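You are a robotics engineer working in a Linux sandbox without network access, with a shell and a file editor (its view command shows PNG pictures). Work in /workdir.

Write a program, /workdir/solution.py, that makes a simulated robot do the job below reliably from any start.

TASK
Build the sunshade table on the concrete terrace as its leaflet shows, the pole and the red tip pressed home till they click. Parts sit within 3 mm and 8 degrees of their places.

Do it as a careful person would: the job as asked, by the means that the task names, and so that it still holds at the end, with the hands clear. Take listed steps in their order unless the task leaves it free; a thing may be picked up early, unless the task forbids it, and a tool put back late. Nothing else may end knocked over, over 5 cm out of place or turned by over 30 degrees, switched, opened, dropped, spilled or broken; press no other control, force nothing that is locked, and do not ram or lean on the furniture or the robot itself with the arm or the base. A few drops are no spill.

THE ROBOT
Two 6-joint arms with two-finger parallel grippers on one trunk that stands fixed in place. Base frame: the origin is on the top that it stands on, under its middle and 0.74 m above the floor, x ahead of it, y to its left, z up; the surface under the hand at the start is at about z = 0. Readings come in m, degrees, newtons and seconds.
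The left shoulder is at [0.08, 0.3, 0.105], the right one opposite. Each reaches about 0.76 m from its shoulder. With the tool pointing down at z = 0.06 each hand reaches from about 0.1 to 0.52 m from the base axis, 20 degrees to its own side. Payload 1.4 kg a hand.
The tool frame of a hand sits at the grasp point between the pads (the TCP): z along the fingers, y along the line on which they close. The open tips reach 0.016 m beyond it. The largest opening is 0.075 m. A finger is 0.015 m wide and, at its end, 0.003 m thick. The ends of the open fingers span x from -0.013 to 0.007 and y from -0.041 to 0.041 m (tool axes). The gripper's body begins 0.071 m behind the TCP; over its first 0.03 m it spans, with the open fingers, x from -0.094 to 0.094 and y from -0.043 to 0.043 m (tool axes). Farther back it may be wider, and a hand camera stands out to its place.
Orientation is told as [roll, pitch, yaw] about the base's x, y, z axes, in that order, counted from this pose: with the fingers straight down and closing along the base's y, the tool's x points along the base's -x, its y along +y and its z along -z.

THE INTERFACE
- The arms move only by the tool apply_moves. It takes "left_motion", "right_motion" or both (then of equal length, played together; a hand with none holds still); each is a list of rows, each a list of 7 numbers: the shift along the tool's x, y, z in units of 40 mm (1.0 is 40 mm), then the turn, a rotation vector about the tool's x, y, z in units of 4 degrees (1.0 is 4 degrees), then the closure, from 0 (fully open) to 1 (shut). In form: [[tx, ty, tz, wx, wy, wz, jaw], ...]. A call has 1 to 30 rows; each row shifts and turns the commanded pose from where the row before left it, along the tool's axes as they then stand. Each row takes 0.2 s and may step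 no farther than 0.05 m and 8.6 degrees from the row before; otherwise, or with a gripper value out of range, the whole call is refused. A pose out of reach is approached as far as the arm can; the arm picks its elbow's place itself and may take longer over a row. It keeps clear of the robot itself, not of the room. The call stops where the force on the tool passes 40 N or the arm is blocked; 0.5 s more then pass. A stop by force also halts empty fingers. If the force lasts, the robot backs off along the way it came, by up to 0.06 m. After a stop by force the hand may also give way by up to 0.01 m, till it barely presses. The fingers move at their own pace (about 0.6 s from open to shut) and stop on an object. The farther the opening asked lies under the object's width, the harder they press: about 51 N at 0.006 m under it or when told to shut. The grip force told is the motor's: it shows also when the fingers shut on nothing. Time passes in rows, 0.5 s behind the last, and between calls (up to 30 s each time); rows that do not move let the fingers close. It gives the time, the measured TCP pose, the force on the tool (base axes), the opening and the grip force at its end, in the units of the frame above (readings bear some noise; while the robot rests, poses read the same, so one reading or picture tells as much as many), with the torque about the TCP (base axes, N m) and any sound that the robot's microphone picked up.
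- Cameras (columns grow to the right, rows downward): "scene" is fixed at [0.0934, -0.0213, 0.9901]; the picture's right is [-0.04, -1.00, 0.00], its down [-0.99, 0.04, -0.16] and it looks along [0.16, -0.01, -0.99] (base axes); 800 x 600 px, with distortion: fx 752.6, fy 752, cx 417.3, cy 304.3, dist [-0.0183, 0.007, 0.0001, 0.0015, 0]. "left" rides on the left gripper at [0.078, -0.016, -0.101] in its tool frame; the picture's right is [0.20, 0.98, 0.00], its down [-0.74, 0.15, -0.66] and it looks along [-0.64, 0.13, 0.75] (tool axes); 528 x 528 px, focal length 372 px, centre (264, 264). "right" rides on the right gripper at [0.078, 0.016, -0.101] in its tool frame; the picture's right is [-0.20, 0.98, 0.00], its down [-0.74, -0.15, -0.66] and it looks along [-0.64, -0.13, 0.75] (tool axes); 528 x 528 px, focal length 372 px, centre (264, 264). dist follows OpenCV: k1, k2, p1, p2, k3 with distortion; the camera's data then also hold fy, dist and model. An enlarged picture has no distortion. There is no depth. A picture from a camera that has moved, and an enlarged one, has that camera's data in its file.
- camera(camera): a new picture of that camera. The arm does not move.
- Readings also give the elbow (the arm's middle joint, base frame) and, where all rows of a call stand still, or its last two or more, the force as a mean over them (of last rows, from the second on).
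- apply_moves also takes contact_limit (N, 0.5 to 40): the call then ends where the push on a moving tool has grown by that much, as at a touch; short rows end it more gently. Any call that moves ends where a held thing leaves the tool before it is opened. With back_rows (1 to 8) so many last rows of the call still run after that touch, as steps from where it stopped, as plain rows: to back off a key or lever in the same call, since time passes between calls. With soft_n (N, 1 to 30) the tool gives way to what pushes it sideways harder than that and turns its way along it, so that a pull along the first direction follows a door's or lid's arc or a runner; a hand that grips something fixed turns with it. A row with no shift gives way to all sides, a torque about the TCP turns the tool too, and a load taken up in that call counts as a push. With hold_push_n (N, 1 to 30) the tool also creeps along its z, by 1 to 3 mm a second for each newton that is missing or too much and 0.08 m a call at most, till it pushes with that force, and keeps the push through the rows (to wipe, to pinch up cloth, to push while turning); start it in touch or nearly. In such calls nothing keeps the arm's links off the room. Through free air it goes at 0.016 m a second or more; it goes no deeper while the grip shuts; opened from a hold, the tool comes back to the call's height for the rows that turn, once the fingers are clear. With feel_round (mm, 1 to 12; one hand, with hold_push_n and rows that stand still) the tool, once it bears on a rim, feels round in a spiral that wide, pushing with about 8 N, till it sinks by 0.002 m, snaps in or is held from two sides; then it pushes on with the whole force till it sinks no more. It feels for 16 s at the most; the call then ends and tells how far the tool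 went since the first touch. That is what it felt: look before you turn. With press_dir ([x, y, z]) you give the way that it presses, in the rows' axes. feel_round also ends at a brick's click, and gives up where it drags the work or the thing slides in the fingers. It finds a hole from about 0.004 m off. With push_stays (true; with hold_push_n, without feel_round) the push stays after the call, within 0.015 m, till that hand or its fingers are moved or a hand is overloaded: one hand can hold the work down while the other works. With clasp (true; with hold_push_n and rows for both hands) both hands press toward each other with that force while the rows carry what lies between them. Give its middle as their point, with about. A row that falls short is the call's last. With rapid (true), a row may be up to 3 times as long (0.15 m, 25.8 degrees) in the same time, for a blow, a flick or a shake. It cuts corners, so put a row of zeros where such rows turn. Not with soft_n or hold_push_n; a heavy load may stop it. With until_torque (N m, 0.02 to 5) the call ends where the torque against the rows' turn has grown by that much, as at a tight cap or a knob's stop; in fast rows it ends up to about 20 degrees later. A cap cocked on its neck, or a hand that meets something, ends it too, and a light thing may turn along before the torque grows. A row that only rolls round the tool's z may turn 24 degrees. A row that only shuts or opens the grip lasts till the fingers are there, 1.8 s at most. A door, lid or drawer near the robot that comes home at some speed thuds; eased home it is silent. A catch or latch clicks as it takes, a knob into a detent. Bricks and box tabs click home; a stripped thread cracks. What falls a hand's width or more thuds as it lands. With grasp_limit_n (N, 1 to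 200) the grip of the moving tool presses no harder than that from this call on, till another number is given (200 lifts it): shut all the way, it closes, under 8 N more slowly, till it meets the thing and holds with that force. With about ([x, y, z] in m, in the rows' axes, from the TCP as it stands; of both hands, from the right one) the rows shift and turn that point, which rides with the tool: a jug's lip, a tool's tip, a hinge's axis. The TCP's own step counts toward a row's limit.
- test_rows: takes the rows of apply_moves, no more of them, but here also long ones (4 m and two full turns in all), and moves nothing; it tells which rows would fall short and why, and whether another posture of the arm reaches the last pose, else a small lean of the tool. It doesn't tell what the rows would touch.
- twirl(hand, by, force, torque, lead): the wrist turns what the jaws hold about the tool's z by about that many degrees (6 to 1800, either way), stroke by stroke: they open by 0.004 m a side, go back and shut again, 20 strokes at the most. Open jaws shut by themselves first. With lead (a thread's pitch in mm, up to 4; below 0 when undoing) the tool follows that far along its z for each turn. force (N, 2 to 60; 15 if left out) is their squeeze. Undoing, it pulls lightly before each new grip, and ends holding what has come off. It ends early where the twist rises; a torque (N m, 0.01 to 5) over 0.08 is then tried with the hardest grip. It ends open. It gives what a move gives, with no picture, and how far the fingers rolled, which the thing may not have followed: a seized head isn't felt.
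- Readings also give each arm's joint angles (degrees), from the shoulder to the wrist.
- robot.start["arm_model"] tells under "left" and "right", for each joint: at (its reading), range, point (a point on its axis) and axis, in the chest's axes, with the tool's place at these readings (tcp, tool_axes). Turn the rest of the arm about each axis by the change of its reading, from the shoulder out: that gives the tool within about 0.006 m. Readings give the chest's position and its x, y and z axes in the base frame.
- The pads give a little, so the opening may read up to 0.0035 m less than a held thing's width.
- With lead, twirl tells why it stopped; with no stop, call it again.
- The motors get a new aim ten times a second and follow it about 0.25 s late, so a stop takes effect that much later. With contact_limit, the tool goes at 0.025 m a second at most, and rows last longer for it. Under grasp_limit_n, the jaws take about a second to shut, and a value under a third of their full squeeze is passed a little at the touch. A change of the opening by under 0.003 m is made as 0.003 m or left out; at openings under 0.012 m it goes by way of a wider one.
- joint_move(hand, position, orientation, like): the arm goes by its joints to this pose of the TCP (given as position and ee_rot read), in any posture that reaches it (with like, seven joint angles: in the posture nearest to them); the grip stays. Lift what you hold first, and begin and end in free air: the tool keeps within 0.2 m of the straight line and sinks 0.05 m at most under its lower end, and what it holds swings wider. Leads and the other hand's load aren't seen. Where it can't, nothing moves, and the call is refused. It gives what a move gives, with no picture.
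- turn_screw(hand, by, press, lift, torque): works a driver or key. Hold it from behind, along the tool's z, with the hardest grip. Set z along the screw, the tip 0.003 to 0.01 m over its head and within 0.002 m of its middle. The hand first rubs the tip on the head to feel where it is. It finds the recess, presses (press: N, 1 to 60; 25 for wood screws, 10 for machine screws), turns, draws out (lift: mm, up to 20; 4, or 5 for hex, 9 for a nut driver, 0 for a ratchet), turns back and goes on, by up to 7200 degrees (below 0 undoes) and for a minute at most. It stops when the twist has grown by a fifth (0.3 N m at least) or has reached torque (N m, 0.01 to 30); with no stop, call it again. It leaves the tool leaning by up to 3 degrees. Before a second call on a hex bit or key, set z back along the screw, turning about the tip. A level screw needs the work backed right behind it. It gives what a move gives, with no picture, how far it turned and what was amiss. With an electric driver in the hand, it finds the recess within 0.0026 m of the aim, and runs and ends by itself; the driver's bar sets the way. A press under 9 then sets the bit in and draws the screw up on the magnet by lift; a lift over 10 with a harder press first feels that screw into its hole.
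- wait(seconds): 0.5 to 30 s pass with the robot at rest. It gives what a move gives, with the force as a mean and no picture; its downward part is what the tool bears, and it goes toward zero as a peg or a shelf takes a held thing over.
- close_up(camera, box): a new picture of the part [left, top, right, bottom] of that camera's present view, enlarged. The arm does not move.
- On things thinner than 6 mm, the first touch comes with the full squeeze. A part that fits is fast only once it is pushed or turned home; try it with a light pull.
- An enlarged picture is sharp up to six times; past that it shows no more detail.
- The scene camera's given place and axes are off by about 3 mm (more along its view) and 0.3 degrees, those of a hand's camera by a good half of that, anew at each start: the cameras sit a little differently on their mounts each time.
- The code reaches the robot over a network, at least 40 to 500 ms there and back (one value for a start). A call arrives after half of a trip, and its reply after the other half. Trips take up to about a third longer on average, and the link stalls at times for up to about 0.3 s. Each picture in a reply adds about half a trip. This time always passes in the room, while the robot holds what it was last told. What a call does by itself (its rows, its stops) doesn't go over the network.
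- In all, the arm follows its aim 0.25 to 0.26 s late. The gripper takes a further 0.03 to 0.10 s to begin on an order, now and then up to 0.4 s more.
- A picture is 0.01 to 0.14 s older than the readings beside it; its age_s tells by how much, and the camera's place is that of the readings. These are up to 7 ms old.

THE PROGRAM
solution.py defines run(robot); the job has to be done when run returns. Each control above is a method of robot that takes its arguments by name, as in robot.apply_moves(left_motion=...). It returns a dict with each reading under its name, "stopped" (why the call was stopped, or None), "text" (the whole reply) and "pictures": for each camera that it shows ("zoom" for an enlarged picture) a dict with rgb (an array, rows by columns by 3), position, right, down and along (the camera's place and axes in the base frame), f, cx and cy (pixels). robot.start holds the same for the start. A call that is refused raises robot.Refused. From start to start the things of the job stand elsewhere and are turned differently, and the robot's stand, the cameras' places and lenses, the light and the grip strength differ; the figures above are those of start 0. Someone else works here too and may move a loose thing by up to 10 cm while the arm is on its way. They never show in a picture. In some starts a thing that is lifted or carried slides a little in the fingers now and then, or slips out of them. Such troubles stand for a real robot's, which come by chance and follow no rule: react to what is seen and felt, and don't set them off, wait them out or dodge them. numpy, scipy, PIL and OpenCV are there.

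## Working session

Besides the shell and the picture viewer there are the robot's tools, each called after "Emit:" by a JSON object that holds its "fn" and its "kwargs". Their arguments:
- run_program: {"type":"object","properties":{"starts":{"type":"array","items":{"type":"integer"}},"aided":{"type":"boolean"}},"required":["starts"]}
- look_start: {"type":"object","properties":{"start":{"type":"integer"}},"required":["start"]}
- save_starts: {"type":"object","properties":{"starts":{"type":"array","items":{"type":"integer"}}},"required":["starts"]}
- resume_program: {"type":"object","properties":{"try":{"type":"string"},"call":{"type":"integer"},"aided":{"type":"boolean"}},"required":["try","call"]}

Start 0 reads:
t: 0.0
left_position: [0.3967, 0.2953, 0.1263]
left_ee_rot: [-0.5, 0.3, 0.1]
left_wrist_force: [-1.0, -0.7, -0.7]
left_ft_torque: [-0.01, 0.03, 0.0]
left_grip_width: 0.0751
left_grasp_force: 0.0
left_joint angles: [0.5, 24.8, 0.0, 73.9, 81.5, 89.5, 0.6]
left_elbow: [0.191, 0.299, 0.345]
right_position: [0.3991, -0.2956, 0.1271]
right_ee_rot: [0.4, 1.2, -0.1]
right_wrist_force: [-0.8, -0.6, 0.3]
right_ft_torque: [0.02, 0.0, 0.01]
right_grip_width: 0.0751
right_grasp_force: 0.1
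right_joint angles: [0.5, 26.3, 0.0, 71.8, 83.1, 89.6, 0.6]
right_elbow: [0.197, -0.2988, 0.3422]
chest position: [-0.0001, 0.0, 0.1051]
chest axes: [[1.0, 0.0, 0.0], [0.0, 1.0, 0.0], [0.0, 0.0, 1.0]]
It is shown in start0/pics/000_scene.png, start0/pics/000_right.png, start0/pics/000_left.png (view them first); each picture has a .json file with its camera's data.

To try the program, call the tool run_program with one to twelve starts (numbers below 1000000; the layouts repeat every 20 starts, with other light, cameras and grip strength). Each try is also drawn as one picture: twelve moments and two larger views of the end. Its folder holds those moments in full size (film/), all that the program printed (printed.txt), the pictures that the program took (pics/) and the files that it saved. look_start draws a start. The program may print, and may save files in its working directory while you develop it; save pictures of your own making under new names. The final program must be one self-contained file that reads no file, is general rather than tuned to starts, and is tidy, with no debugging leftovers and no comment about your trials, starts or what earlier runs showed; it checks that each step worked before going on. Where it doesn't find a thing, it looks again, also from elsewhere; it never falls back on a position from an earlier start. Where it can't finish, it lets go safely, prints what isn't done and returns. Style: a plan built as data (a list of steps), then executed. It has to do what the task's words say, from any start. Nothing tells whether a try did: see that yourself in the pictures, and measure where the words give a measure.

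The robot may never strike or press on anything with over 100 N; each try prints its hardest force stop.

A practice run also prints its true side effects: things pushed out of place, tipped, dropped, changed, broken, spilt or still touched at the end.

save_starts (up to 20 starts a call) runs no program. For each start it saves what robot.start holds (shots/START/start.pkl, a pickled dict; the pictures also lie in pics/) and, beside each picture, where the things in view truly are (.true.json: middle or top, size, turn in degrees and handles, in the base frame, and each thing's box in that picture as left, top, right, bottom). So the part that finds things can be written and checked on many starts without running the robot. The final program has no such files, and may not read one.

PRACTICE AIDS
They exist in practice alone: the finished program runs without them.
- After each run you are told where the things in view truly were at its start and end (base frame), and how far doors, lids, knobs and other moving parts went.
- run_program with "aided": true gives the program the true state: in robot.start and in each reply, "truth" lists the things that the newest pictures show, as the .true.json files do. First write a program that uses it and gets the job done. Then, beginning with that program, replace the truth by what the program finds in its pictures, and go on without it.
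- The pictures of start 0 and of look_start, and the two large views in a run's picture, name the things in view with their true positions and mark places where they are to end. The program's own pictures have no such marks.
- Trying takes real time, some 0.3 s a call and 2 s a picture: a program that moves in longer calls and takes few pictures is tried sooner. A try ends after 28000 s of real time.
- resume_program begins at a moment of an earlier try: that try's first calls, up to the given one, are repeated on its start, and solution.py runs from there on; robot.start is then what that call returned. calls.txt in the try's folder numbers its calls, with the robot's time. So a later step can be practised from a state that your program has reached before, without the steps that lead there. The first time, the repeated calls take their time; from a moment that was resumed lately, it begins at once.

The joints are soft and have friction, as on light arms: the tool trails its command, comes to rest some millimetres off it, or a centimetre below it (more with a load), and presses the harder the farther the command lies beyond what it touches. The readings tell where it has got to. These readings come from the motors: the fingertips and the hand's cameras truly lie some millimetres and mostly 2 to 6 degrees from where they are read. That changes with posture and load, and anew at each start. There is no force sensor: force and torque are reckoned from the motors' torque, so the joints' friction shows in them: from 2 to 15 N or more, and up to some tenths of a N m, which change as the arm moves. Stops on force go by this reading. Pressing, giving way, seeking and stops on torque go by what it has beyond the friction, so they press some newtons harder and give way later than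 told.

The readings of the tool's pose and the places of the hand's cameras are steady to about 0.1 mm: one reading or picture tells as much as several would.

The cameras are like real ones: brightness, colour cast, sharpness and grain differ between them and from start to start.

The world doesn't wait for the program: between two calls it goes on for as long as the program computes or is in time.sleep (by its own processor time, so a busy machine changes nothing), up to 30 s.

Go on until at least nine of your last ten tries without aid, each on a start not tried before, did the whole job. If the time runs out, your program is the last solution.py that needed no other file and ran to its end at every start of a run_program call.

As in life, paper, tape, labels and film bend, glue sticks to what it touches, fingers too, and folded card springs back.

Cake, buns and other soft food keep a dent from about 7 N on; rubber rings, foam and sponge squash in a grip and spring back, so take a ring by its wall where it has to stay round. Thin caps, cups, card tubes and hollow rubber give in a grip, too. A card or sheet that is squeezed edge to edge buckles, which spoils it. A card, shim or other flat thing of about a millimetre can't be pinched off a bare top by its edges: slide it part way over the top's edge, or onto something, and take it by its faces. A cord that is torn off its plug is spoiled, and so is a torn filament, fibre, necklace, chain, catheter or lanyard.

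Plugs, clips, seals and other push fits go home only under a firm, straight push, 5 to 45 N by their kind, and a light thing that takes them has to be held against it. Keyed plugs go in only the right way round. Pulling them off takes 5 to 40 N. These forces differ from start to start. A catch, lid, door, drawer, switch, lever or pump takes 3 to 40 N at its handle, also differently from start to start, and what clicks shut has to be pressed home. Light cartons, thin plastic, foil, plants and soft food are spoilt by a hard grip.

```bash
cd /workdir; ls -laR . | head -50; cat start0/pics/*.json; nproc; free -g; python3 -c "import cv2, scipy, numpy; print(cv2.__version__, scipy.__version__, numpy.__version__)"
```

```text
.:
total 16
drwxr-xr-x  4 agent agent 4096 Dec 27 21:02 .
drwxr-xr-x 22 root  root  4096 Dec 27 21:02 ..
drwxr-xr-x  2 agent agent 4096 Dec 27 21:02 pics
drwxr-xr-x  3 agent agent 4096 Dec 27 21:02 start0

./pics:
total 8
drwxr-xr-x 2 agent agent 4096 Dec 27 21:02 .
drwxr-xr-x 4 agent agent 4096 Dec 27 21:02 ..

./start0:
total 12
drwxr-xr-x 3 agent agent 4096 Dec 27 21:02 .
drwxr-xr-x 4 agent agent 4096 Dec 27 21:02 ..
drwxr-xr-x 2 agent agent 4096 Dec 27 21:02 pics

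./start0/pics:
total 1324
drwxr-xr-x 2 agent agent   4096 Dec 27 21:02 .
drwxr-xr-x 3 agent agent   4096 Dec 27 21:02 ..
-rw-r--r-- 1 agent agent    198 Jan  1  1970 000_left.json
-rw-r--r-- 1 agent agent 329427 Jan  1  1970 000_left.png
-rw-r--r-- 1 agent agent    195 Jan  1  1970 000_right.json
-rw-r--r-- 1 agent agent 342083 Jan  1  1970 000_right.png
-rw-r--r-- 1 agent agent    276 Jan  1  1970 000_scene.json
-rw-r--r-- 1 agent agent 656732 Jan  1  1970 000_scene.png
{"position": [0.3202, 0.2798, 0.2279], "right": [-0.2054, 0.9787, -0.008], "down": [0.7414, 0.1609, 0.6514], "along": [0.6388, 0.1279, -0.7586], "f": 371.5, "cx": 264.0, "cy": 264.0, "age_s": 0.121}{"position": [0.3243, -0.2798, 0.2299], "right": [0.2036, 0.979, 0.002], "down": [0.752, -0.1576, 0.64], "along": [0.6269, -0.1288, -0.7684], "f": 371.5, "cx": 264.0, "cy": 264.0, "age_s": 0.118}{"position": [0.0934, -0.0213, 0.9901], "right": [-0.043, -0.9991, 0.0], "down": [-0.9855, 0.0424, -0.1645], "along": [0.1644, -0.0071, -0.9864], "f": 752.6, "cx": 417.3, "cy": 304.3, "fy": 752.0, "dist": [-0.0183, 0.007, 0.0001, 0.0015, 0], "model": "radial", "age_s": 0.126}2
               total        used        free      shared  buff/cache   available
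Mem:               3           0           3           0           0           3
Swap:              0           0           0
4.12.0 1.16.1 2.3.5
```

View /workdir/start0/pics/000_scene.png

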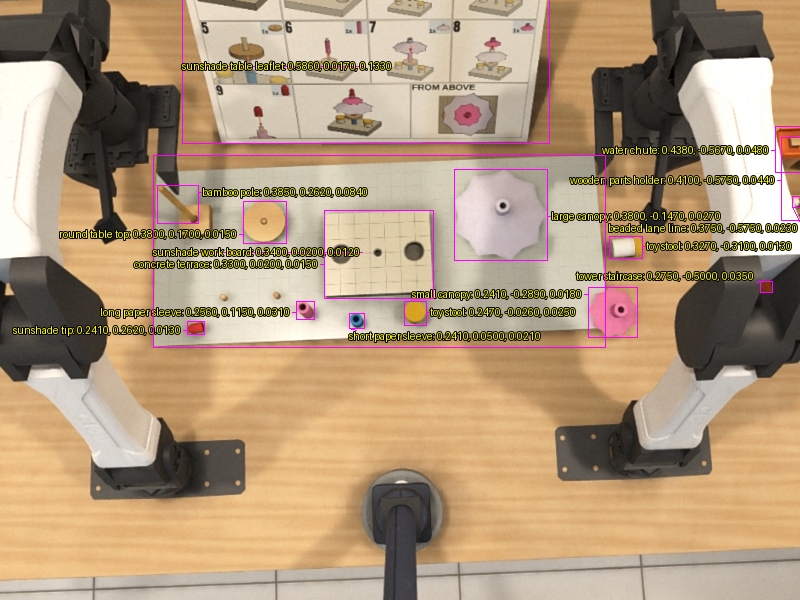

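View /workdir/start0/pics/000_right.png

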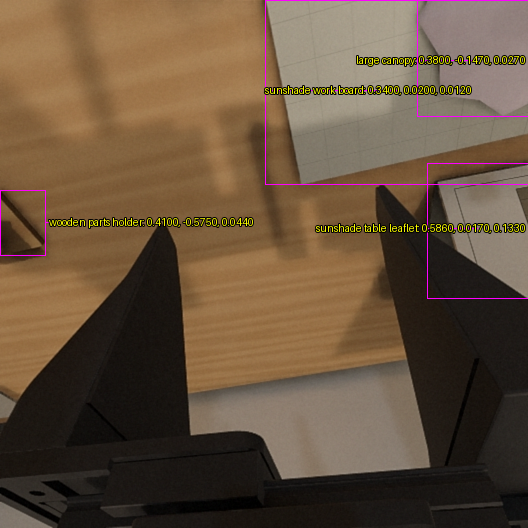

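View /workdir/start0/pics/000_left.png

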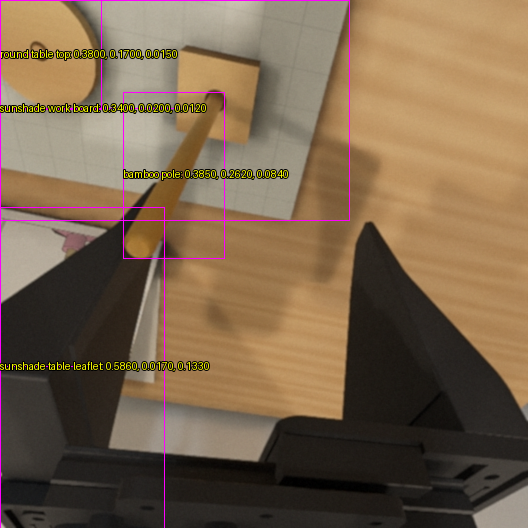

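Emit:
{"fn": "save_starts", "kwargs": {"starts": [0,1,2,3,4,5,6,7,8,9,10,11,12,13,14,15,16,17,18,19]}}

```text
shots/0: start.pkl, pics/000_scene.true.json, pics/000_right.true.json, pics/000_left.true.json
shots/1: start.pkl, pics/000_scene.true.json, pics/000_right.true.json, pics/000_left.true.json
shots/2: start.pkl, pics/000_scene.true.json, pics/000_right.true.json, pics/000_left.true.json
shots/3: start.pkl, pics/000_scene.true.json, pics/000_right.true.json, pics/000_left.true.json
shots/4: start.pkl, pics/000_scene.true.json, pics/000_right.true.json, pics/000_left.true.json
shots/5: start.pkl, pics/000_scene.true.json, pics/000_right.true.json, pics/000_left.true.json
shots/6: start.pkl, pics/000_scene.true.json, pics/000_right.true.json, pics/000_left.true.json
shots/7: start.pkl, pics/000_scene.true.json, pics/000_right.true.json, pics/000_left.true.json
shots/8: start.pkl, pics/000_scene.true.json, pics/000_right.true.json, pics/000_left.true.json
shots/9: start.pkl, pics/000_scene.true.json, pics/000_right.true.json, pics/000_left.true.json
shots/10: start.pkl, pics/000_scene.true.json, pics/000_right.true.json, pics/000_left.true.json
shots/11: start.pkl, pics/000_scene.true.json, pics/000_right.true.json, pics/000_left.true.json
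shots/12: start.pkl, pics/000_scene.true.json, pics/000_right.true.json, pics/000_left.true.json
shots/13: start.pkl, pics/000_scene.true.json, pics/000_right.true.json, pics/000_left.true.json
shots/14: start.pkl, pics/000_scene.true.json, pics/000_right.true.json, pics/000_left.true.json
shots/15: start.pkl, pics/000_scene.true.json, pics/000_right.true.json, pics/000_left.true.json
shots/16: start.pkl, pics/000_scene.true.json, pics/000_right.true.json, pics/000_left.true.json
shots/17: start.pkl, pics/000_scene.true.json, pics/000_right.true.json, pics/000_left.true.json
shots/18: start.pkl, pics/000_scene.true.json, pics/000_right.true.json, pics/000_left.true.json
shots/19: start.pkl, pics/000_scene.true.json, pics/000_right.true.json, pics/000_left.true.json
```

Emit:
{"fn": "look_start", "kwargs": {"start": 1}}

```text
t: 0.0
left_position: [0.397, 0.2956, 0.1302]
left_ee_rot: [-0.4, 0.4, 0.1]
left_wrist_force: [0.9, -0.6, 0.3]
left_ft_torque: [0.02, -0.01, 0.01]
left_grip_width: 0.075
left_grasp_force: 0.1
left_joint angles: [0.5, 25.1, 0.0, 72.8, 82.6, 89.6, 0.6]
left_elbow: [0.1918, 0.2991, 0.3439]
right_position: [0.3973, -0.2958, 0.1241]
right_ee_rot: [0.4, 0.9, -0.1]
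right_wrist_force: [-0.8, 0.0, 0.7]
right_ft_torque: [0.0, 0.0, -0.01]
right_grip_width: 0.075
right_grasp_force: 0.0
right_joint angles: [0.4, 25.5, 0.0, 73.6, 81.8, 89.6, 0.6]
right_elbow: [0.1938, -0.2988, 0.3431]
chest position: [0.0, -0.0001, 0.105]
chest axes: [[1.0, 0.0, 0.0], [0.0, 1.0, 0.0], [0.0, 0.0, 1.0]]
pictures: runs/002_start1/pics/000_scene.png, runs/002_start1/pics/000_right.png, runs/002_start1/pics/000_left.png
```

```bash
cd /workdir; ls -R shots/0 runs; cat shots/0/pics/000_scene.true.json; echo; python3 -c "
import pickle
d=pickle.load(open('shots/0/start.pkl','rb'))
for k,v in d.items():
    if k=='pictures':
        for c,p in v.items():
            print(c,{a:(b.shape if hasattr(b,'shape') else b) for a,b in p.items()})
    else: print(k,repr(v))
"
```

```text
runs:
002_start1

runs/002_start1:
pics

runs/002_start1/pics:
000_left.json
000_left.png
000_right.json
000_right.png
000_scene.json
000_scene.png

shots/0:
pics
start.pkl

shots/0/pics:
000_left.json
000_left.png
000_left.true.json
000_right.json
000_right.png
000_right.true.json
000_scene.json
000_scene.png
000_scene.true.json
{"time_s": 0.0, "things": [{"name": "toy stool", "centre": [0.247, -0.026, 0.025], "size": [0.028, 0.028, 0.037], "yaw": -84.0, "tilt": 0, "foot_top_z": [0.006, 0.043], "box": [404, 301, 426, 325]}, {"name": "toy stool", "centre": [0.327, -0.31, 0.013], "size": [0.028, 0.028, 0.037], "yaw": -153.0, "tilt": 86, "foot_top_z": [-0.004, 0.03], "box": [609, 236, 642, 258]}, {"name": "short paper sleeve", "centre": [0.241, 0.05, 0.021], "size": [0.016, 0.016, 0.03], "yaw": 106.0, "tilt": 0, "foot_top_z": [0.006, 0.036], "box": [349, 313, 364, 328]}, {"name": "round table top", "centre": [0.38, 0.17, 0.015], "size": [0.056, 0.056, 0.008], "yaw": -90.0, "tilt": 0, "foot_top_z":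 [0.011, 0.019], "box": [243, 201, 286, 243]}, {"name": "long paper sleeve", "centre": [0.256, 0.115, 0.031], "size": [0.016, 0.016, 0.05], "yaw": 121.0, "tilt": 0, "foot_top_z": [0.006, 0.056], "box": [296, 301, 314, 319]}, {"name": "large canopy", "centre": [0.38, -0.147, 0.027], "size": [0.124, 0.126, 0.042], "yaw": -90.0, "tilt": 0, "foot_top_z": [0.006, 0.048], "box": [454, 169, 547, 260]}, {"name": "small canopy", "centre": [0.241, -0.289, 0.018], "size": [0.066, 0.067, 0.028], "yaw": 42.0, "tilt": 7, "foot_top_z": [-0.001, 0.037], "box": [588, 287, 637, 337]}, {"name": "bamboo pole", "centre": [0.385, 0.262, 0.084], "size": [0.008, 0.008, 0.147], "yaw": 90.0, "tilt": 0, "foot_top_z": [0.01, 0.157], "box": [157, 185, 198, 223]}, {"name": "sunshade tip", "centre": [0.241, 0.262, 0.013], "size": [0.014, 0.014, 0.021], "yaw": 106.0, "tilt": 90, "foot_top_z": [0.006, 0.02], "box": [187, 321, 204, 334]}, {"name": "tower staircase", "centre": [0.275, -0.5, 0.035], "size": [0.032, 0.056, 0.07], "yaw": -90.0, "tilt": 0, "foot_top_z": [0.0, 0.07], "box": [760, 281, 772, 292]}, {"name": "water chute", "centre": [0.438, -0.567, 0.048], "size": [0.14, 0.036, 0.084], "yaw": -90.0, "tilt": 0, "foot_top_z": [0.006, 0.09], "box": [775, 126, 841, 172]}, {"name": "wooden parts holder", "centre": [0.41, -0.575, 0.044], "size": [0.2, 0.105, 0.088], "yaw": -90.0, "tilt": 0, "foot_top_z": [0.0, 0.088], "box": [781, 137, 841, 220]}, {"name": "beaded lane line", "centre": [0.375, -0.575, 0.023], "size": [0.188, 0.012, 0.03], "yaw": -90.0, "tilt": 0, "foot_top_z": [0.008, 0.038], "box": [792, 196, 841, 207]}, {"name": "sunshade work board", "centre": [0.34, 0.02, 0.012], "size": [0.6, 0.24, 0.024], "yaw": -90.0, "tilt": 0, "foot_top_z": [0.0, 0.024], "box": [153, 155, 605, 347]}, {"name":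 "concrete terrace", "centre": [0.33, 0.02, 0.015], "size": [0.14, 0.11, 0.018], "yaw": -90.0, "tilt": 0, "foot_top_z": [0.006, 0.024], "box": [324, 210, 433, 298]}, {"name": "sunshade table leaflet", "centre": [0.586, 0.017, 0.133], "size": [0.42, 0.193, 0.265], "yaw": -92.0, "tilt": 0, "foot_top_z": [0.0, 0.265], "box": [182, -14, 549, 143]}]}
stopped None
text 't: 0.0\nleft_position: [0.3967, 0.2953, 0.1263]\nleft_ee_rot: [-0.5, 0.3, 0.1]\nleft_wrist_force: [-1.0, -0.7, -0.7]\nleft_ft_torque: [-0.01, 0.03, 0.0]\nleft_grip_width: 0.0751\nleft_grasp_force: 0.0\nleft_joint angles: [0.5, 24.8, 0.0, 73.9, 81.5, 89.5, 0.6]\nleft_elbow: [0.191, 0.299, 0.345]\nright_position: [0.3991, -0.2956, 0.1271]\nright_ee_rot: [0.4, 1.2, -0.1]\nright_wrist_force: [-0.8, -0.6, 0.3]\nright_ft_torque: [0.02, 0.0, 0.01]\nright_grip_width: 0.0751\nright_grasp_force: 0.1\nright_joint angles: [0.5, 26.3, 0.0, 71.8, 83.1, 89.6, 0.6]\nright_elbow: [0.197, -0.2988, 0.3422]\nchest position: [-0.0001, 0.0, 0.1051]\nchest axes: [[1.0, 0.0, 0.0], [0.0, 1.0, 0.0], [0.0, 0.0, 1.0]]'
t 0.0
left_position [0.3967, 0.2953, 0.1263]
left_ee_rot [-0.5, 0.3, 0.1]
left_wrist_force [-1.0, -0.7, -0.7]
left_ft_torque [-0.01, 0.03, 0.0]
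left_grip_width 0.0751
left_grasp_force 0.0
left_joint angles [0.5, 24.8, 0.0, 73.9, 81.5, 89.5, 0.6]
left_elbow [0.191, 0.299, 0.345]
right_position [0.3991, -0.2956, 0.1271]
right_ee_rot [0.4, 1.2, -0.1]
right_wrist_force [-0.8, -0.6, 0.3]
right_ft_torque [0.02, 0.0, 0.01]
right_grip_width 0.0751
right_grasp_force 0.1
right_joint angles [0.5, 26.3, 0.0, 71.8, 83.1, 89.6, 0.6]
right_elbow [0.197, -0.2988, 0.3422]
chest position [-0.0001, 0.0, 0.1051]
chest axes [[1.0, 0.0, 0.0], [0.0, 1.0, 0.0], [0.0, 0.0, 1.0]]
scene {'position': (3,), 'right': (3,), 'down': (3,), 'along': (3,), 'f': 752.6, 'cx': 417.3, 'cy': 304.3, 'fy': 752.0, 'dist': (5,), 'model': 'radial', 'age_s': 0.126, 'rgb': (600, 800, 3)}
right {'position': (3,), 'right': (3,), 'down': (3,), 'along': (3,), 'f': 371.5, 'cx': 264.0, 'cy': 264.0, 'age_s': 0.118, 'rgb': (528, 528, 3)}
left {'position': (3,), 'right': (3,), 'down': (3,), 'along': (3,), 'f': 371.5, 'cx': 264.0, 'cy': 264.0, 'age_s': 0.121, 'rgb': (528, 528, 3)}
arm_model {'left': {'at': [0.47, 24.84, 0.0, 73.95, 81.53, 89.48, 0.56], 'range': [[-148.0, 173.0], [-88.0, 118.0], [0.0, 0.0], [2.0, 175.0], [-88.0, 88.0], [2.0, 178.0], [-118.0, 118.0]], 'point': [[0.06, 0.3, -0.0409], [0.08, 0.2998, 0.0], [0.08, 0.2998, 0.0], [0.1909, 0.2989, 0.2396], [0.4422, 0.2968, 0.2615], [0.4813, 0.2965, 0.1873], [0.4416, 0.2965, 0.1522]], 'axis': [[0.0, 0.0, -1.0], [0.0082, 1.0, 0.0], [0.0, 0.0, 0.0], [0.0082, 1.0, 0.0], [0.0082, 1.0, 0.0], [1.0, -0.0082, -0.0056], [0.0056, 0.0091, 0.9999]], 'slides': [False, False, False, False, False, False, False], 'tcp': [0.3968, 0.2953, 0.0214], 'tool_axes': [[-1.0, -0.0015, 0.0056], [-0.0015, 1.0, -0.0091], [-0.0056, -0.0091, -0.9999]]}, 'right': {'at': [0.47, 26.31, 0.0, 71.82, 83.1, 89.61, 0.57], 'range': [[-148.0, 173.0],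 [-88.0, 118.0], [0.0, 0.0], [2.0, 175.0], [-88.0, 88.0], [2.0, 178.0], [-118.0, 118.0]], 'point': [[0.06, -0.3, -0.0409], [0.08, -0.2998, 0.0], [0.08, -0.2998, 0.0], [0.197, -0.2989, 0.2367], [0.448, -0.2968, 0.2614], [0.4859, -0.2965, 0.1866], [0.4457, -0.2966, 0.1522]], 'axis': [[0.0, 0.0, 1.0], [-0.0082, 1.0, 0.0], [0.0, 0.0, 0.0], [-0.0082, 1.0, 0.0], [-0.0082, 1.0, 0.0], [-0.9997, -0.0082, 0.0215], [-0.0215, 0.0067, -0.9997]], 'slides': [False, False, False, False, False, False, False], 'tcp': [0.3989, -0.2956, 0.0221], 'tool_axes': [[-0.9998, 0.0018, 0.0215], [0.0019, 1.0, 0.0067], [-0.0215, 0.0067, -0.9997]]}}
```

View /workdir/runs/002_start1/pics/000_scene.png

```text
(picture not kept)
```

```bash
cd /workdir; mkdir -p view; python3 -c "
import cv2, numpy as np, json
for g in range(5):
    ims=[cv2.imread(f'shots/{i}/pics/000_scene.png') for i in range(g*4,g*4+4)]
    for k,im in enumerate(ims): cv2.putText(im,str(g*4+k),(10,30),0,1,(0,0,255),2)
    cv2.imwrite(f'view/m{g}.png',np.vstack([np.hstack(ims[:2]),np.hstack(ims[2:])]))
import pickle
for i in range(20):
    t=json.load(open(f'shots/{i}/pics/000_scene.true.json'))
    d=pickle.load(open(f'shots/{i}/start.pkl','rb'))
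    print('==',i, d['pictures']['scene']['position'], d['pictures']['scene']['f'], d['left_position'], d['right_position'])
    for x in t['things']:
        if x['name'] in ('water chute','beaded lane line'): continue
        print('   ',x['name'],x['centre'],x['yaw'],x['tilt'],x['foot_top_z'], x['size'] if x['name'] in ('bamboo pole',) or i<1 else '')
"
```

```text
== 0 [ 0.0934 -0.0213  0.9901] 752.6 [0.3967, 0.2953, 0.1263] [0.3991, -0.2956, 0.1271]
    toy stool [0.247, -0.026, 0.025] -84.0 0 [0.006, 0.043] [0.028, 0.028, 0.037]
    toy stool [0.327, -0.31, 0.013] -153.0 86 [-0.004, 0.03] [0.028, 0.028, 0.037]
    short paper sleeve [0.241, 0.05, 0.021] 106.0 0 [0.006, 0.036] [0.016, 0.016, 0.03]
    round table top [0.38, 0.17, 0.015] -90.0 0 [0.011, 0.019] [0.056, 0.056, 0.008]
    long paper sleeve [0.256, 0.115, 0.031] 121.0 0 [0.006, 0.056] [0.016, 0.016, 0.05]
    large canopy [0.38, -0.147, 0.027] -90.0 0 [0.006, 0.048] [0.124, 0.126, 0.042]
    small canopy [0.241, -0.289, 0.018] 42.0 7 [-0.001, 0.037] [0.066, 0.067, 0.028]
    bamboo pole [0.385, 0.262, 0.084] 90.0 0 [0.01, 0.157] [0.008, 0.008, 0.147]
    sunshade tip [0.241, 0.262, 0.013] 106.0 90 [0.006, 0.02] [0.014, 0.014, 0.021]
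    tower staircase [0.275, -0.5, 0.035] -90.0 0 [0.0, 0.07] [0.032, 0.056, 0.07]
    wooden parts holder [0.41, -0.575, 0.044] -90.0 0 [0.0, 0.088] [0.2, 0.105, 0.088]
    sunshade work board [0.34, 0.02, 0.012] -90.0 0 [0.0, 0.024] [0.6, 0.24, 0.024]
    concrete terrace [0.33, 0.02, 0.015] -90.0 0 [0.006, 0.024] [0.14, 0.11, 0.018]
    sunshade table leaflet [0.586, 0.017, 0.133] -92.0 0 [0.0, 0.265] [0.42, 0.193, 0.265]
== 1 [0.0329 0.0619 1.015 ] 699.3 [0.397, 0.2956, 0.1302] [0.3973, -0.2958, 0.1241]
    toy stool [0.234, 0.091, 0.025] 58.0 0 [0.006, 0.043] 
    toy stool [0.19, -0.069, 0.013] 83.0 86 [-0.007, 0.033] 
    short paper sleeve [0.249, 0.015, 0.021] 46.0 0 [0.006, 0.036] 
    round table top [0.38, 0.12, 0.015] -90.0 0 [0.011, 0.019] 
    long paper sleeve [0.255, 0.137, 0.031] -4.0 0 [0.006, 0.056] 
    large canopy [0.38, -0.197, 0.027] -90.0 0 [0.006, 0.048] 
    small canopy [0.378, -0.329, 0.02] -156.0 0 [0.006, 0.034] 
    bamboo pole [0.385, 0.212, 0.084] 90.0 0 [0.01, 0.157] [0.008, 0.008, 0.147]
    sunshade tip [0.241, 0.229, 0.013] -140.0 90 [0.006, 0.02] 
    sunshade table leaflet [0.601, -0.122, 0.133] -93.0 0 [0.0, 0.265] 
    concrete terrace [0.33, -0.03, 0.015] -90.0 0 [0.006, 0.024] 
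    tower staircase [0.275, -0.55, 0.035] -90.0 0 [0.0, 0.07] 
    sunshade work board [0.34, -0.03, 0.012] -90.0 0 [0.0, 0.024] 
    wooden parts holder [0.41, -0.625, 0.044] -90.0 0 [0.0, 0.088] 
== 2 [-0.2433 -0.6235  1.161 ] 813.0 [0.3968, 0.2955, 0.1215] [0.3971, -0.2951, 0.1246]
    toy stool [0.173, 0.139, 0.025] 156.0 0 [0.006, 0.043] 
    toy stool [0.191, -0.015, 0.025] -18.0 0 [0.006, 0.043] 
    short paper sleeve [0.316, 0.285, 0.015] 176.0 0 [0.0, 0.03] 
    round table top [0.33, 0.12, 0.015] -90.0 0 [0.011, 0.019] 
    long paper sleeve [0.156, 0.214, 0.025] -46.0 0 [0.0, 0.05] 
    large canopy [0.33, -0.197, 0.027] -90.0 0 [0.006, 0.048] 
    small canopy [0.349, -0.323, 0.02] 0.0 0 [0.006, 0.034] 
    bamboo pole [0.335, 0.212, 0.084] 90.0 0 [0.01, 0.157] [0.008, 0.008, 0.147]
    sunshade tip [0.154, -0.078, 0.007] 142.0 90 [-0.003, 0.017] 
    sunshade table leaflet [0.544, 0.089, 0.133] -91.0 0 [0.0, 0.265] 
    concrete terrace [0.28, -0.03, 0.015] -90.0 0 [0.006, 0.024] 
    sunshade work board [0.29, -0.03, 0.012] -90.0 0 [0.0, 0.024] 
    tower staircase [0.225, -0.55, 0.035] -90.0 0 [0.0, 0.07] 
    wooden parts holder [0.36, -0.625, 0.044] -90.0 0 [0.0, 0.088] 
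== 3 [-0.2133 -0.6317  1.0702] 813.0 [0.3978, 0.3022, 0.1169] [0.3983, -0.2954, 0.1236]
    toy stool [0.188, 0.102, 0.013] 86.0 86 [-0.004, 0.03] 
    toy stool [0.226, -0.162, 0.025] -101.0 0 [0.006, 0.043] 
    short paper sleeve [0.34, 0.264, 0.021] -101.0 0 [0.006, 0.036] 
    round table top [0.38, 0.17, 0.015] -90.0 0 [0.011, 0.019] 
    long paper sleeve [0.326, 0.187, 0.031] 100.0 0 [0.006, 0.056] 
    large canopy [0.38, -0.147, 0.027] -90.0 0 [0.006, 0.048] 
    small canopy [0.231, -0.277, 0.018] -127.0 7 [0.0, 0.036] 
    bamboo pole [0.385, 0.262, 0.084] 88.0 0 [0.01, 0.157] [0.008, 0.008, 0.147]
    sunshade tip [0.231, 0.142, 0.013] 108.0 90 [0.005, 0.021] 
    tower staircase [0.275, -0.5, 0.035] -90.0 0 [0.0, 0.07] 
    wooden parts holder [0.41, -0.575, 0.044] -90.0 0 [0.0, 0.088] 
    sunshade work board [0.34, 0.02, 0.012] -90.0 0 [0.0, 0.024] 
    concrete terrace [0.33, 0.02, 0.015] -90.0 0 [0.006, 0.024] 
    slide tower [0.275, -0.58, 0.041] -90.0 0 [0.0, 0.082] 
== 4 [-0.5146  1.1626  0.9531] 813.0 [0.3984, 0.2954, 0.1144] [0.3926, -0.2964, 0.1264]
    toy stool [0.225, -0.227, 0.025] -17.0 0 [0.006, 0.043] 
    toy stool [0.372, -0.315, 0.025] -78.0 0 [0.006, 0.043] 
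    short paper sleeve [0.231, -0.1, 0.021] 56.0 0 [0.006, 0.036] 
    round table top [0.38, 0.12, 0.015] -90.0 0 [0.011, 0.019] 
    long paper sleeve [0.339, 0.216, 0.031] 65.0 0 [0.006, 0.056] 
    large canopy [0.38, -0.197, 0.027] -90.0 0 [0.006, 0.048] 
    small canopy [0.231, -0.329, 0.018] 83.0 7 [-0.001, 0.037] 
    bamboo pole [0.385, 0.212, 0.084] 90.0 0 [0.01, 0.157] [0.008, 0.008, 0.147]
    sunshade tip [0.343, 0.309, 0.007] -107.0 90 [-0.003, 0.017] 
    concrete terrace [0.33, -0.03, 0.015] -90.0 0 [0.006, 0.024] 
    tower staircase [0.275, -0.55, 0.035] -90.0 0 [0.0, 0.07] 
    sunshade work board [0.34, -0.03, 0.012] -90.0 0 [0.0, 0.024] 
    wooden parts holder [0.41, -0.625, 0.044] -90.0 0 [0.0, 0.088] 
    sunshade table leaflet [0.583, -0.002, 0.133] -92.0 0 [0.0, 0.265] 
== 5 [-0.1198 -1.0237  1.3269] 813.0 [0.3931, 0.2953, 0.122] [0.3967, -0.2951, 0.1242]
    toy stool [0.185, -0.221, 0.013] 77.0 86 [-0.007, 0.033] 
    toy stool [0.222, -0.31, 0.013] 0.0 86 [-0.007, 0.033] 
    short paper sleeve [0.231, 0.118, 0.021] -158.0 0 [0.006, 0.036] 
    round table top [0.38, 0.17, 0.015] -90.0 0 [0.011, 0.019] 
    long paper sleeve [0.212, 0.073, 0.025] 123.0 0 [0.0, 0.05] 
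    large canopy [0.38, -0.147, 0.027] -90.0 0 [0.006, 0.048] 
    small canopy [0.295, -0.236, 0.02] -90.0 0 [0.006, 0.034] 
    bamboo pole [0.385, 0.262, 0.084] 90.0 0 [0.01, 0.157] [0.008, 0.008, 0.147]
    sunshade tip [0.237, -0.041, 0.013] -140.0 90 [0.006, 0.02] 
    tower staircase [0.275, -0.5, 0.035] -90.0 0 [0.0, 0.07] 
    wooden parts holder [0.41, -0.575, 0.044] -90.0 0 [0.0, 0.088] 
    sunshade work board [0.34, 0.02, 0.012] -90.0 0 [0.0, 0.024] 
    concrete terrace [0.33, 0.02, 0.015] -90.0 0 [0.006, 0.024] 
    sunshade table leaflet [0.591, 0.049, 0.133] -85.0 0 [0.0, 0.265] 
== 6 [-0.2025 -0.4794  0.8261] 813.0 [0.3976, 0.2952, 0.1311] [0.3967, -0.2954, 0.1324]
    toy stool [0.144, -0.211, 0.025] 110.0 0 [0.006, 0.043] 
    toy stool [0.133, -0.058, 0.025] 87.0 0 [0.006, 0.043] 
    short paper sleeve [0.229, 0.295, 0.021] 46.0 0 [0.006, 0.036] 
    round table top [0.28, 0.17, 0.015] -90.0 0 [0.011, 0.019] 
    long paper sleeve [0.111, 0.052, 0.025] 21.0 0 [0.0, 0.05] 
    large canopy [0.28, -0.147, 0.027] -90.0 0 [0.006, 0.048] 
    small canopy [0.225, -0.277, 0.02] 161.0 0 [0.006, 0.034] 
    bamboo pole [0.285, 0.262, 0.084] 90.0 0 [0.01, 0.157] [0.008, 0.008, 0.147]
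    sunshade tip [0.37, 0.287, 0.007] 107.0 90 [0.0, 0.014] 
    sunshade table leaflet [0.514, 0.062, 0.133] -91.0 0 [0.0, 0.265] 
    sunshade work board [0.24, 0.02, 0.012] -90.0 0 [0.0, 0.024] 
    concrete terrace [0.23, 0.02, 0.015] -90.0 0 [0.006, 0.024] 
== 7 [-0.0672  0.0036  0.9974] 780.4 [0.3963, 0.2957, 0.1313] [0.3972, -0.296, 0.1282]
    toy stool [0.18, -0.114, 0.025] -70.0 0 [0.006, 0.043] 
    toy stool [0.134, -0.162, 0.025] 13.0 0 [0.006, 0.043] 
    short paper sleeve [0.207, 0.316, 0.021] -126.0 0 [0.006, 0.036] 
    round table top [0.28, 0.17, 0.015] -90.0 0 [0.011, 0.019] 
    long paper sleeve [0.216, 0.198, 0.031] -36.0 0 [0.006, 0.056] 
    large canopy [0.28, -0.147, 0.027] -90.0 0 [0.006, 0.048] 
    small canopy [0.278, -0.274, 0.02] 20.0 0 [0.006, 0.034] 
    bamboo pole [0.285, 0.262, 0.084] 90.0 0 [0.01, 0.157] [0.008, 0.008, 0.147]
    sunshade tip [0.145, 0.087, 0.013] 17.0 90 [0.006, 0.02] 
    sunshade table leaflet [0.484, -0.001, 0.133] -90.0 0 [0.0, 0.265] 
    tower staircase [0.175, -0.5, 0.035] -90.0 0 [0.0, 0.07] 
    sunshade work board [0.24, 0.02, 0.012] -90.0 0 [0.0, 0.024] 
    concrete terrace [0.23, 0.02, 0.015] -90.0 0 [0.006, 0.024] 
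== 8 [-0.2687 -0.774   0.9604] 813.0 [0.3969, 0.2954, 0.1215] [0.398, -0.2953, 0.1247]
    toy stool [0.228, 0.012, 0.025] 164.0 0 [0.006, 0.043] 
    toy stool [0.265, -0.12, 0.025] -90.0 0 [0.006, 0.043] 
    short paper sleeve [0.208, 0.353, 0.015] -154.0 0 [0.0, 0.03] 
    round table top [0.38, 0.22, 0.015] -90.0 0 [0.011, 0.019] 
    long paper sleeve [0.45, 0.36, 0.031] -60.0 0 [0.006, 0.056] 
    large canopy [0.38, -0.097, 0.027] -90.0 0 [0.006, 0.048] 
    small canopy [0.328, -0.212, 0.02] -169.0 0 [0.006, 0.034] 
    bamboo pole [0.385, 0.312, 0.084] 90.0 0 [0.01, 0.157] [0.008, 0.008, 0.147]
    sunshade tip [0.307, 0.266, 0.013] 47.0 90 [0.006, 0.02] 
    tower staircase [0.275, -0.45, 0.035] -90.0 0 [0.0, 0.07] 
    wooden parts holder [0.41, -0.525, 0.044] -90.0 0 [0.0, 0.088] 
    sunshade work board [0.34, 0.07, 0.012] -90.0 0 [0.0, 0.024] 
    concrete terrace [0.33, 0.07, 0.015] -90.0 0 [0.006, 0.024] 
    sunshade table leaflet [0.593, 0.098, 0.133] -92.0 0 [0.0, 0.265] 
== 9 [-0.1367 -0.4419  0.8134] 644.8 [0.3962, 0.2958, 0.1211] [0.3984, -0.2957, 0.1243]
    toy stool [0.249, -0.298, 0.025] -146.0 0 [0.006, 0.043] 
    toy stool [0.191, -0.227, 0.013] -78.0 86 [-0.004, 0.031] 
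    short paper sleeve [0.282, 0.252, 0.021] 75.0 0 [0.006, 0.036] 
    round table top [0.38, 0.12, 0.015] -90.0 0 [0.011, 0.019] 
    long paper sleeve [0.439, 0.22, 0.031] 12.0 0 [0.006, 0.056] 
    large canopy [0.363, -0.178, 0.027] 89.0 0 [0.006, 0.048] 
    small canopy [0.328, -0.324, 0.02] 159.0 0 [0.006, 0.034] 
    bamboo pole [0.385, 0.212, 0.084] 90.0 0 [0.01, 0.157] [0.008, 0.008, 0.147]
    sunshade tip [0.243, 0.022, 0.013] 126.0 90 [0.006, 0.02] 
    concrete terrace [0.33, -0.03, 0.015] -90.0 0 [0.006, 0.024] 
    tower staircase [0.275, -0.55, 0.035] -90.0 0 [0.0, 0.07] 
    sunshade work board [0.34, -0.03, 0.012] -90.0 0 [0.0, 0.024] 
    sunshade table leaflet [0.592, -0.039, 0.133] -90.0 0 [0.0, 0.265] 
    wooden parts holder [0.41, -0.625, 0.044] -90.0 0 [0.0, 0.088] 
== 10 [ 0.0711 -0.1828  1.0495] 652.9 [0.301, 0.2959, 0.1484] [0.3964, -0.2953, 0.1241]
    toy stool [0.247, -0.13, 0.025] -108.0 0 [0.006, 0.043] 
    toy stool [0.595, -0.262, 0.025] 160.0 0 [0.006, 0.043] 
    short paper sleeve [0.248, 0.211, 0.015] 132.0 0 [0.0, 0.03] 
    round table top [0.29, 0.035, 0.015] -45.0 0 [0.011, 0.019] 
    long paper sleeve [0.144, 0.01, 0.031] -9.0 0 [0.006, 0.056] 
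    large canopy [0.514, -0.189, 0.027] -45.0 0 [0.006, 0.048] 
    small canopy [0.511, -0.385, 0.018] -12.0 7 [-0.002, 0.038] 
    bamboo pole [0.228, 0.104, 0.084] 135.0 0 [0.01, 0.157] [0.008, 0.008, 0.147]
    sunshade tip [0.313, -0.183, 0.013] 53.0 90 [0.006, 0.02] 
    concrete terrace [0.361, -0.106, 0.015] -45.0 0 [0.006, 0.024] 
    sunshade work board [0.368, -0.099, 0.012] -45.0 0 [0.0, 0.024] 
    sunshade table leaflet [0.552, 0.069, 0.133] -43.0 0 [0.0, 0.265] 
    tower staircase [0.689, -0.513, 0.035] -45.0 0 [0.0, 0.07] 
== 11 [-0.1843 -0.62    1.0827] 813.0 [0.3961, 0.2954, 0.1206] [0.3966, -0.2958, 0.124]
    toy stool [0.373, -0.262, 0.025] -80.0 0 [0.006, 0.043] 
    toy stool [0.183, 0.056, 0.013] 65.0 86 [-0.004, 0.03] 
    short paper sleeve [0.252, 0.273, 0.021] 135.0 0 [0.006, 0.036] 
    round table top [0.38, 0.17, 0.015] -90.0 0 [0.011, 0.019] 
    long paper sleeve [0.277, -0.092, 0.031] -154.0 0 [0.006, 0.056] 
    large canopy [0.412, -0.151, 0.027] 171.0 0 [0.006, 0.048] 
    small canopy [0.208, -0.174, 0.018] -102.0 8 [-0.001, 0.038] 
    bamboo pole [0.385, 0.262, 0.084] 90.0 0 [0.01, 0.157] [0.008, 0.008, 0.147]
    sunshade tip [0.373, 0.304, 0.013] 159.0 90 [0.006, 0.02] 
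    tower staircase [0.275, -0.5, 0.035] -90.0 0 [0.0, 0.07] 
    wooden parts holder [0.41, -0.575, 0.044] -90.0 0 [0.0, 0.088] 
    sunshade work board [0.34, 0.02, 0.012] -90.0 0 [0.0, 0.024] 
    concrete terrace [0.33, 0.02, 0.015] -90.0 0 [0.006, 0.024] 
    sunshade table leaflet [0.61, -0.007, 0.133] -90.0 0 [0.0, 0.265] 
== 12 [0.0952 0.0218 1.0095] 656.9 [0.3972, 0.2954, 0.1221] [0.3995, -0.296, 0.1276]
    toy stool [0.287, -0.267, 0.025] -113.0 0 [0.006, 0.043] 
    toy stool [0.23, 0.061, 0.025] 121.0 0 [0.006, 0.043] 
    short paper sleeve [0.421, 0.24, 0.007] 179.0 90 [-0.003, 0.018] 
    round table top [0.38, 0.07, 0.015] -90.0 0 [0.011, 0.019] 
    long paper sleeve [0.335, 0.215, 0.031] -47.0 0 [0.006, 0.056] 
    large canopy [0.417, -0.287, 0.027] 171.0 0 [0.006, 0.048] 
    small canopy [0.286, -0.375, 0.02] -23.0 0 [0.006, 0.034] 
    bamboo pole [0.385, 0.162, 0.084] 90.0 0 [0.01, 0.157] [0.008, 0.008, 0.147]
    sunshade tip [0.25, 0.141, 0.013] 146.0 90 [0.006, 0.02] 
    concrete terrace [0.33, -0.08, 0.015] -90.0 0 [0.006, 0.024] 
    sunshade work board [0.34, -0.08, 0.012] -90.0 0 [0.0, 0.024] 
    sunshade table leaflet [0.606, -0.062, 0.133] -91.0 0 [0.0, 0.265] 
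    tower staircase [0.275, -0.6, 0.035] -90.0 0 [0.0, 0.07] 
    wooden parts holder [0.41, -0.675, 0.044] -90.0 0 [0.0, 0.088] 
== 13 [0.0586 0.0246 1.0163] 684.2 [0.3974, 0.2948, 0.1113] [0.3987, -0.2952, 0.1243]
    toy stool [0.315, 0.025, 0.025] -2.0 0 [0.006, 0.043] 
    toy stool [0.234, -0.032, 0.025] -88.0 0 [0.006, 0.043] 
    short paper sleeve [0.45, 0.146, 0.021] -100.0 0 [0.006, 0.036] 
    round table top [0.38, 0.07, 0.015] -90.0 0 [0.011, 0.019] 
    long paper sleeve [0.253, 0.201, 0.031] -31.0 0 [0.006, 0.056] 
    large canopy [0.414, -0.232, 0.027] -1.0 0 [0.006, 0.048] 
    small canopy [0.347, -0.366, 0.02] -78.0 0 [0.006, 0.034] 
    bamboo pole [0.385, 0.162, 0.084] 90.0 0 [0.01, 0.157] [0.008, 0.008, 0.147]
    sunshade tip [0.367, 0.254, 0.007] 79.0 90 [0.0, 0.014] 
    sunshade table leaflet [0.595, -0.166, 0.133] -91.0 0 [0.0, 0.265] 
    concrete terrace [0.33, -0.08, 0.015] -90.0 0 [0.006, 0.024] 
    sunshade work board [0.34, -0.08, 0.012] -90.0 0 [0.0, 0.024] 
    tower staircase [0.275, -0.6, 0.035] -90.0 0 [0.0, 0.07] 
    wooden parts holder [0.41, -0.675, 0.044] -90.0 0 [0.0, 0.088] 
== 14 [-0.1618  0.3631  0.8336] 716.2 [0.3967, 0.2957, 0.1206] [0.3966, -0.2952, 0.1242]
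    toy stool [0.223, -0.081, 0.025] 119.0 0 [0.006, 0.043] 
    toy stool [0.206, -0.191, 0.019] -17.0 0 [0.0, 0.037] 
    short paper sleeve [0.227, 0.052, 0.021] 45.0 0 [0.006, 0.036] 
    round table top [0.38, 0.07, 0.015] -90.0 0 [0.011, 0.019] 
    long paper sleeve [0.236, 0.232, 0.025] -7.0 0 [0.0, 0.05] 
    large canopy [0.381, -0.277, 0.027] -132.0 0 [0.006, 0.048] 
    small canopy [0.236, -0.356, 0.02] -169.0 2 [0.004, 0.036] 
    bamboo pole [0.385, 0.162, 0.084] 90.0 0 [0.01, 0.157] [0.008, 0.008, 0.147]
    sunshade tip [0.316, 0.115, 0.013] 67.0 90 [0.006, 0.02] 
    concrete terrace [0.33, -0.08, 0.015] -90.0 0 [0.006, 0.024] 
    sunshade work board [0.34, -0.08, 0.012] -90.0 0 [0.0, 0.024] 
    sunshade table leaflet [0.606, -0.099, 0.133] -89.0 0 [0.0, 0.265] 
    tower staircase [0.275, -0.6, 0.035] -90.0 0 [0.0, 0.07] 
    wooden parts holder [0.41, -0.675, 0.044] -90.0 0 [0.0, 0.088] 
== 15 [-0.1378 -0.7444  1.0647] 813.0 [0.3973, 0.2955, 0.1209] [0.3967, -0.296, 0.1247]
    toy stool [0.226, -0.08, 0.025] 117.0 0 [0.006, 0.043] 
    toy stool [0.192, 0.019, 0.013] 66.0 86 [-0.004, 0.03] 
    short paper sleeve [0.432, 0.265, 0.021] 28.0 0 [0.006, 0.036] 
    round table top [0.38, 0.12, 0.015] -90.0 0 [0.011, 0.019] 
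    long paper sleeve [0.26, 0.264, 0.031] -29.0 0 [0.006, 0.056] 
    large canopy [0.38, -0.197, 0.027] -90.0 0 [0.006, 0.048] 
    small canopy [0.239, -0.322, 0.019] -82.0 8 [-0.002, 0.039] 
    bamboo pole [0.385, 0.212, 0.084] 90.0 0 [0.01, 0.157] [0.008, 0.008, 0.147]
    sunshade tip [0.221, 0.162, 0.013] -57.0 90 [0.005, 0.021] 
    concrete terrace [0.33, -0.03, 0.015] -90.0 0 [0.006, 0.024] 
    tower staircase [0.275, -0.55, 0.035] -90.0 0 [0.0, 0.07] 
    sunshade work board [0.34, -0.03, 0.012] -90.0 0 [0.0, 0.024] 
    sunshade table leaflet [0.61, 0.039, 0.133] -92.0 0 [0.0, 0.265] 
    wooden parts holder [0.41, -0.625, 0.044] -90.0 0 [0.0, 0.088] 
== 16 [-0.4793  1.0401  1.179 ] 813.0 [0.4018, 0.2982, 0.131] [0.3969, -0.2958, 0.1246]
    toy stool [0.232, -0.072, 0.025] -118.0 0 [0.006, 0.043] 
    toy stool [0.265, -0.17, 0.025] -90.0 0 [0.006, 0.043] 
    short paper sleeve [0.264, 0.205, 0.021] -32.0 0 [0.006, 0.036] 
    round table top [0.38, 0.17, 0.015] -90.0 0 [0.011, 0.019] 
    long paper sleeve [0.311, 0.242, 0.031] -108.0 0 [0.006, 0.056] 
    large canopy [0.389, -0.167, 0.027] 76.0 0 [0.006, 0.048] 
    small canopy [0.237, -0.277, 0.018] 27.0 7 [-0.001, 0.038] 
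    bamboo pole [0.385, 0.262, 0.084] 90.0 0 [0.01, 0.157] [0.008, 0.008, 0.147]
    sunshade tip [0.362, 0.341, 0.007] 115.0 90 [-0.001, 0.015] 
    tower staircase [0.275, -0.5, 0.035] -90.0 0 [0.0, 0.07] 
    wooden parts holder [0.41, -0.575, 0.044] -90.0 0 [0.0, 0.088] 
    sunshade table leaflet [0.593, -0.083, 0.133] -88.0 0 [0.0, 0.265] 
    sunshade work board [0.34, 0.02, 0.012] -90.0 0 [0.0, 0.024] 
    concrete terrace [0.33, 0.02, 0.015] -90.0 0 [0.006, 0.024] 
== 17 [-0.2114 -0.6513  1.0841] 813.0 [0.3968, 0.2958, 0.1214] [0.3961, -0.2958, 0.1248]
    toy stool [0.133, 0.013, 0.013] -92.0 86 [-0.007, 0.033] 
    toy stool [0.18, -0.09, 0.025] 86.0 0 [0.006, 0.043] 
    short paper sleeve [0.185, 0.09, 0.021] 74.0 0 [0.006, 0.036] 
    round table top [0.33, 0.12, 0.015] -90.0 0 [0.011, 0.019] 
    long paper sleeve [0.185, 0.16, 0.031] 149.0 0 [0.006, 0.056] 
    large canopy [0.33, -0.197, 0.027] -90.0 0 [0.006, 0.048] 
    bamboo pole [0.335, 0.212, 0.084] 90.0 0 [0.01, 0.157] [0.008, 0.008, 0.147]
    sunshade tip [0.159, 0.24, 0.008] -162.0 107 [-0.003, 0.019] 
    concrete terrace [0.28, -0.03, 0.015] -90.0 0 [0.006, 0.024] 
    sunshade work board [0.29, -0.03, 0.012] -90.0 0 [0.0, 0.024] 
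    sunshade table leaflet [0.541, 0.003, 0.133] -89.0 0 [0.0, 0.265] 
    tower staircase [0.225, -0.55, 0.035] -90.0 0 [0.0, 0.07] 
    wooden parts holder [0.36, -0.625, 0.044] -90.0 0 [0.0, 0.088] 
== 18 [-0.1274  0.4019  0.8281] 800.4 [0.3964, 0.2955, 0.1207] [0.3966, -0.2958, 0.1244]
    toy stool [0.228, -0.204, 0.025] 116.0 0 [0.006, 0.043] 
    toy stool [0.198, -0.101, 0.013] -93.0 86 [-0.007, 0.033] 
    short paper sleeve [0.325, 0.041, 0.021] 178.0 0 [0.006, 0.036] 
    round table top [0.38, 0.07, 0.015] -90.0 0 [0.011, 0.019] 
    long paper sleeve [0.258, 0.206, 0.031] 97.0 0 [0.006, 0.056] 
    large canopy [0.38, -0.247, 0.027] -90.0 0 [0.006, 0.048] 
    small canopy [0.221, -0.339, 0.02] 155.0 0 [0.006, 0.034] 
    bamboo pole [0.385, 0.162, 0.084] 90.0 0 [0.01, 0.157] [0.008, 0.008, 0.147]
    sunshade tip [0.335, 0.128, 0.013] -155.0 90 [0.005, 0.021] 
    concrete terrace [0.33, -0.08, 0.015] -90.0 0 [0.006, 0.024] 
    sunshade work board [0.34, -0.08, 0.012] -90.0 0 [0.0, 0.024] 
    sunshade table leaflet [0.592, -0.049, 0.133] -87.0 0 [0.0, 0.265] 
    wooden parts holder [0.41, -0.675, 0.044] -90.0 0 [0.0, 0.088] 
    slide tower [0.275, -0.68, 0.041] -90.0 0 [0.0, 0.082] 
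== 19 [-0.1371 -0.4292  0.8761] 689.9 [0.3967, 0.2957, 0.1208] [0.3967, -0.2953, 0.1239]
    toy stool [0.193, -0.211, 0.013] -67.0 86 [-0.004, 0.03] 
    toy stool [0.187, -0.346, 0.013] 101.0 86 [-0.007, 0.033] 
    short paper sleeve [0.44, 0.15, 0.021] 160.0 0 [0.006, 0.036] 
    round table top [0.38, 0.07, 0.015] -90.0 0 [0.011, 0.019] 
    long paper sleeve [0.207, 0.229, 0.025] 179.0 0 [0.0, 0.05] 
    large canopy [0.38, -0.247, 0.027] -90.0 0 [0.006, 0.048] 
    small canopy [0.319, -0.375, 0.02] 82.0 0 [0.006, 0.034] 
    bamboo pole [0.385, 0.162, 0.084] 90.0 0 [0.01, 0.157] [0.008, 0.008, 0.147]
    sunshade tip [0.209, 0.025, 0.007] 74.0 90 [0.0, 0.014] 
    concrete terrace [0.33, -0.08, 0.015] -90.0 0 [0.006, 0.024] 
    sunshade work board [0.34, -0.08, 0.012] -90.0 0 [0.0, 0.024] 
    sunshade table leaflet [0.597, 0.031, 0.133] -94.0 0 [0.0, 0.265] 
    tower staircase [0.275, -0.6, 0.035] -90.0 0 [0.0, 0.07] 
    wooden parts holder [0.41, -0.675, 0.044] -90.0 0 [0.0, 0.088] 
```

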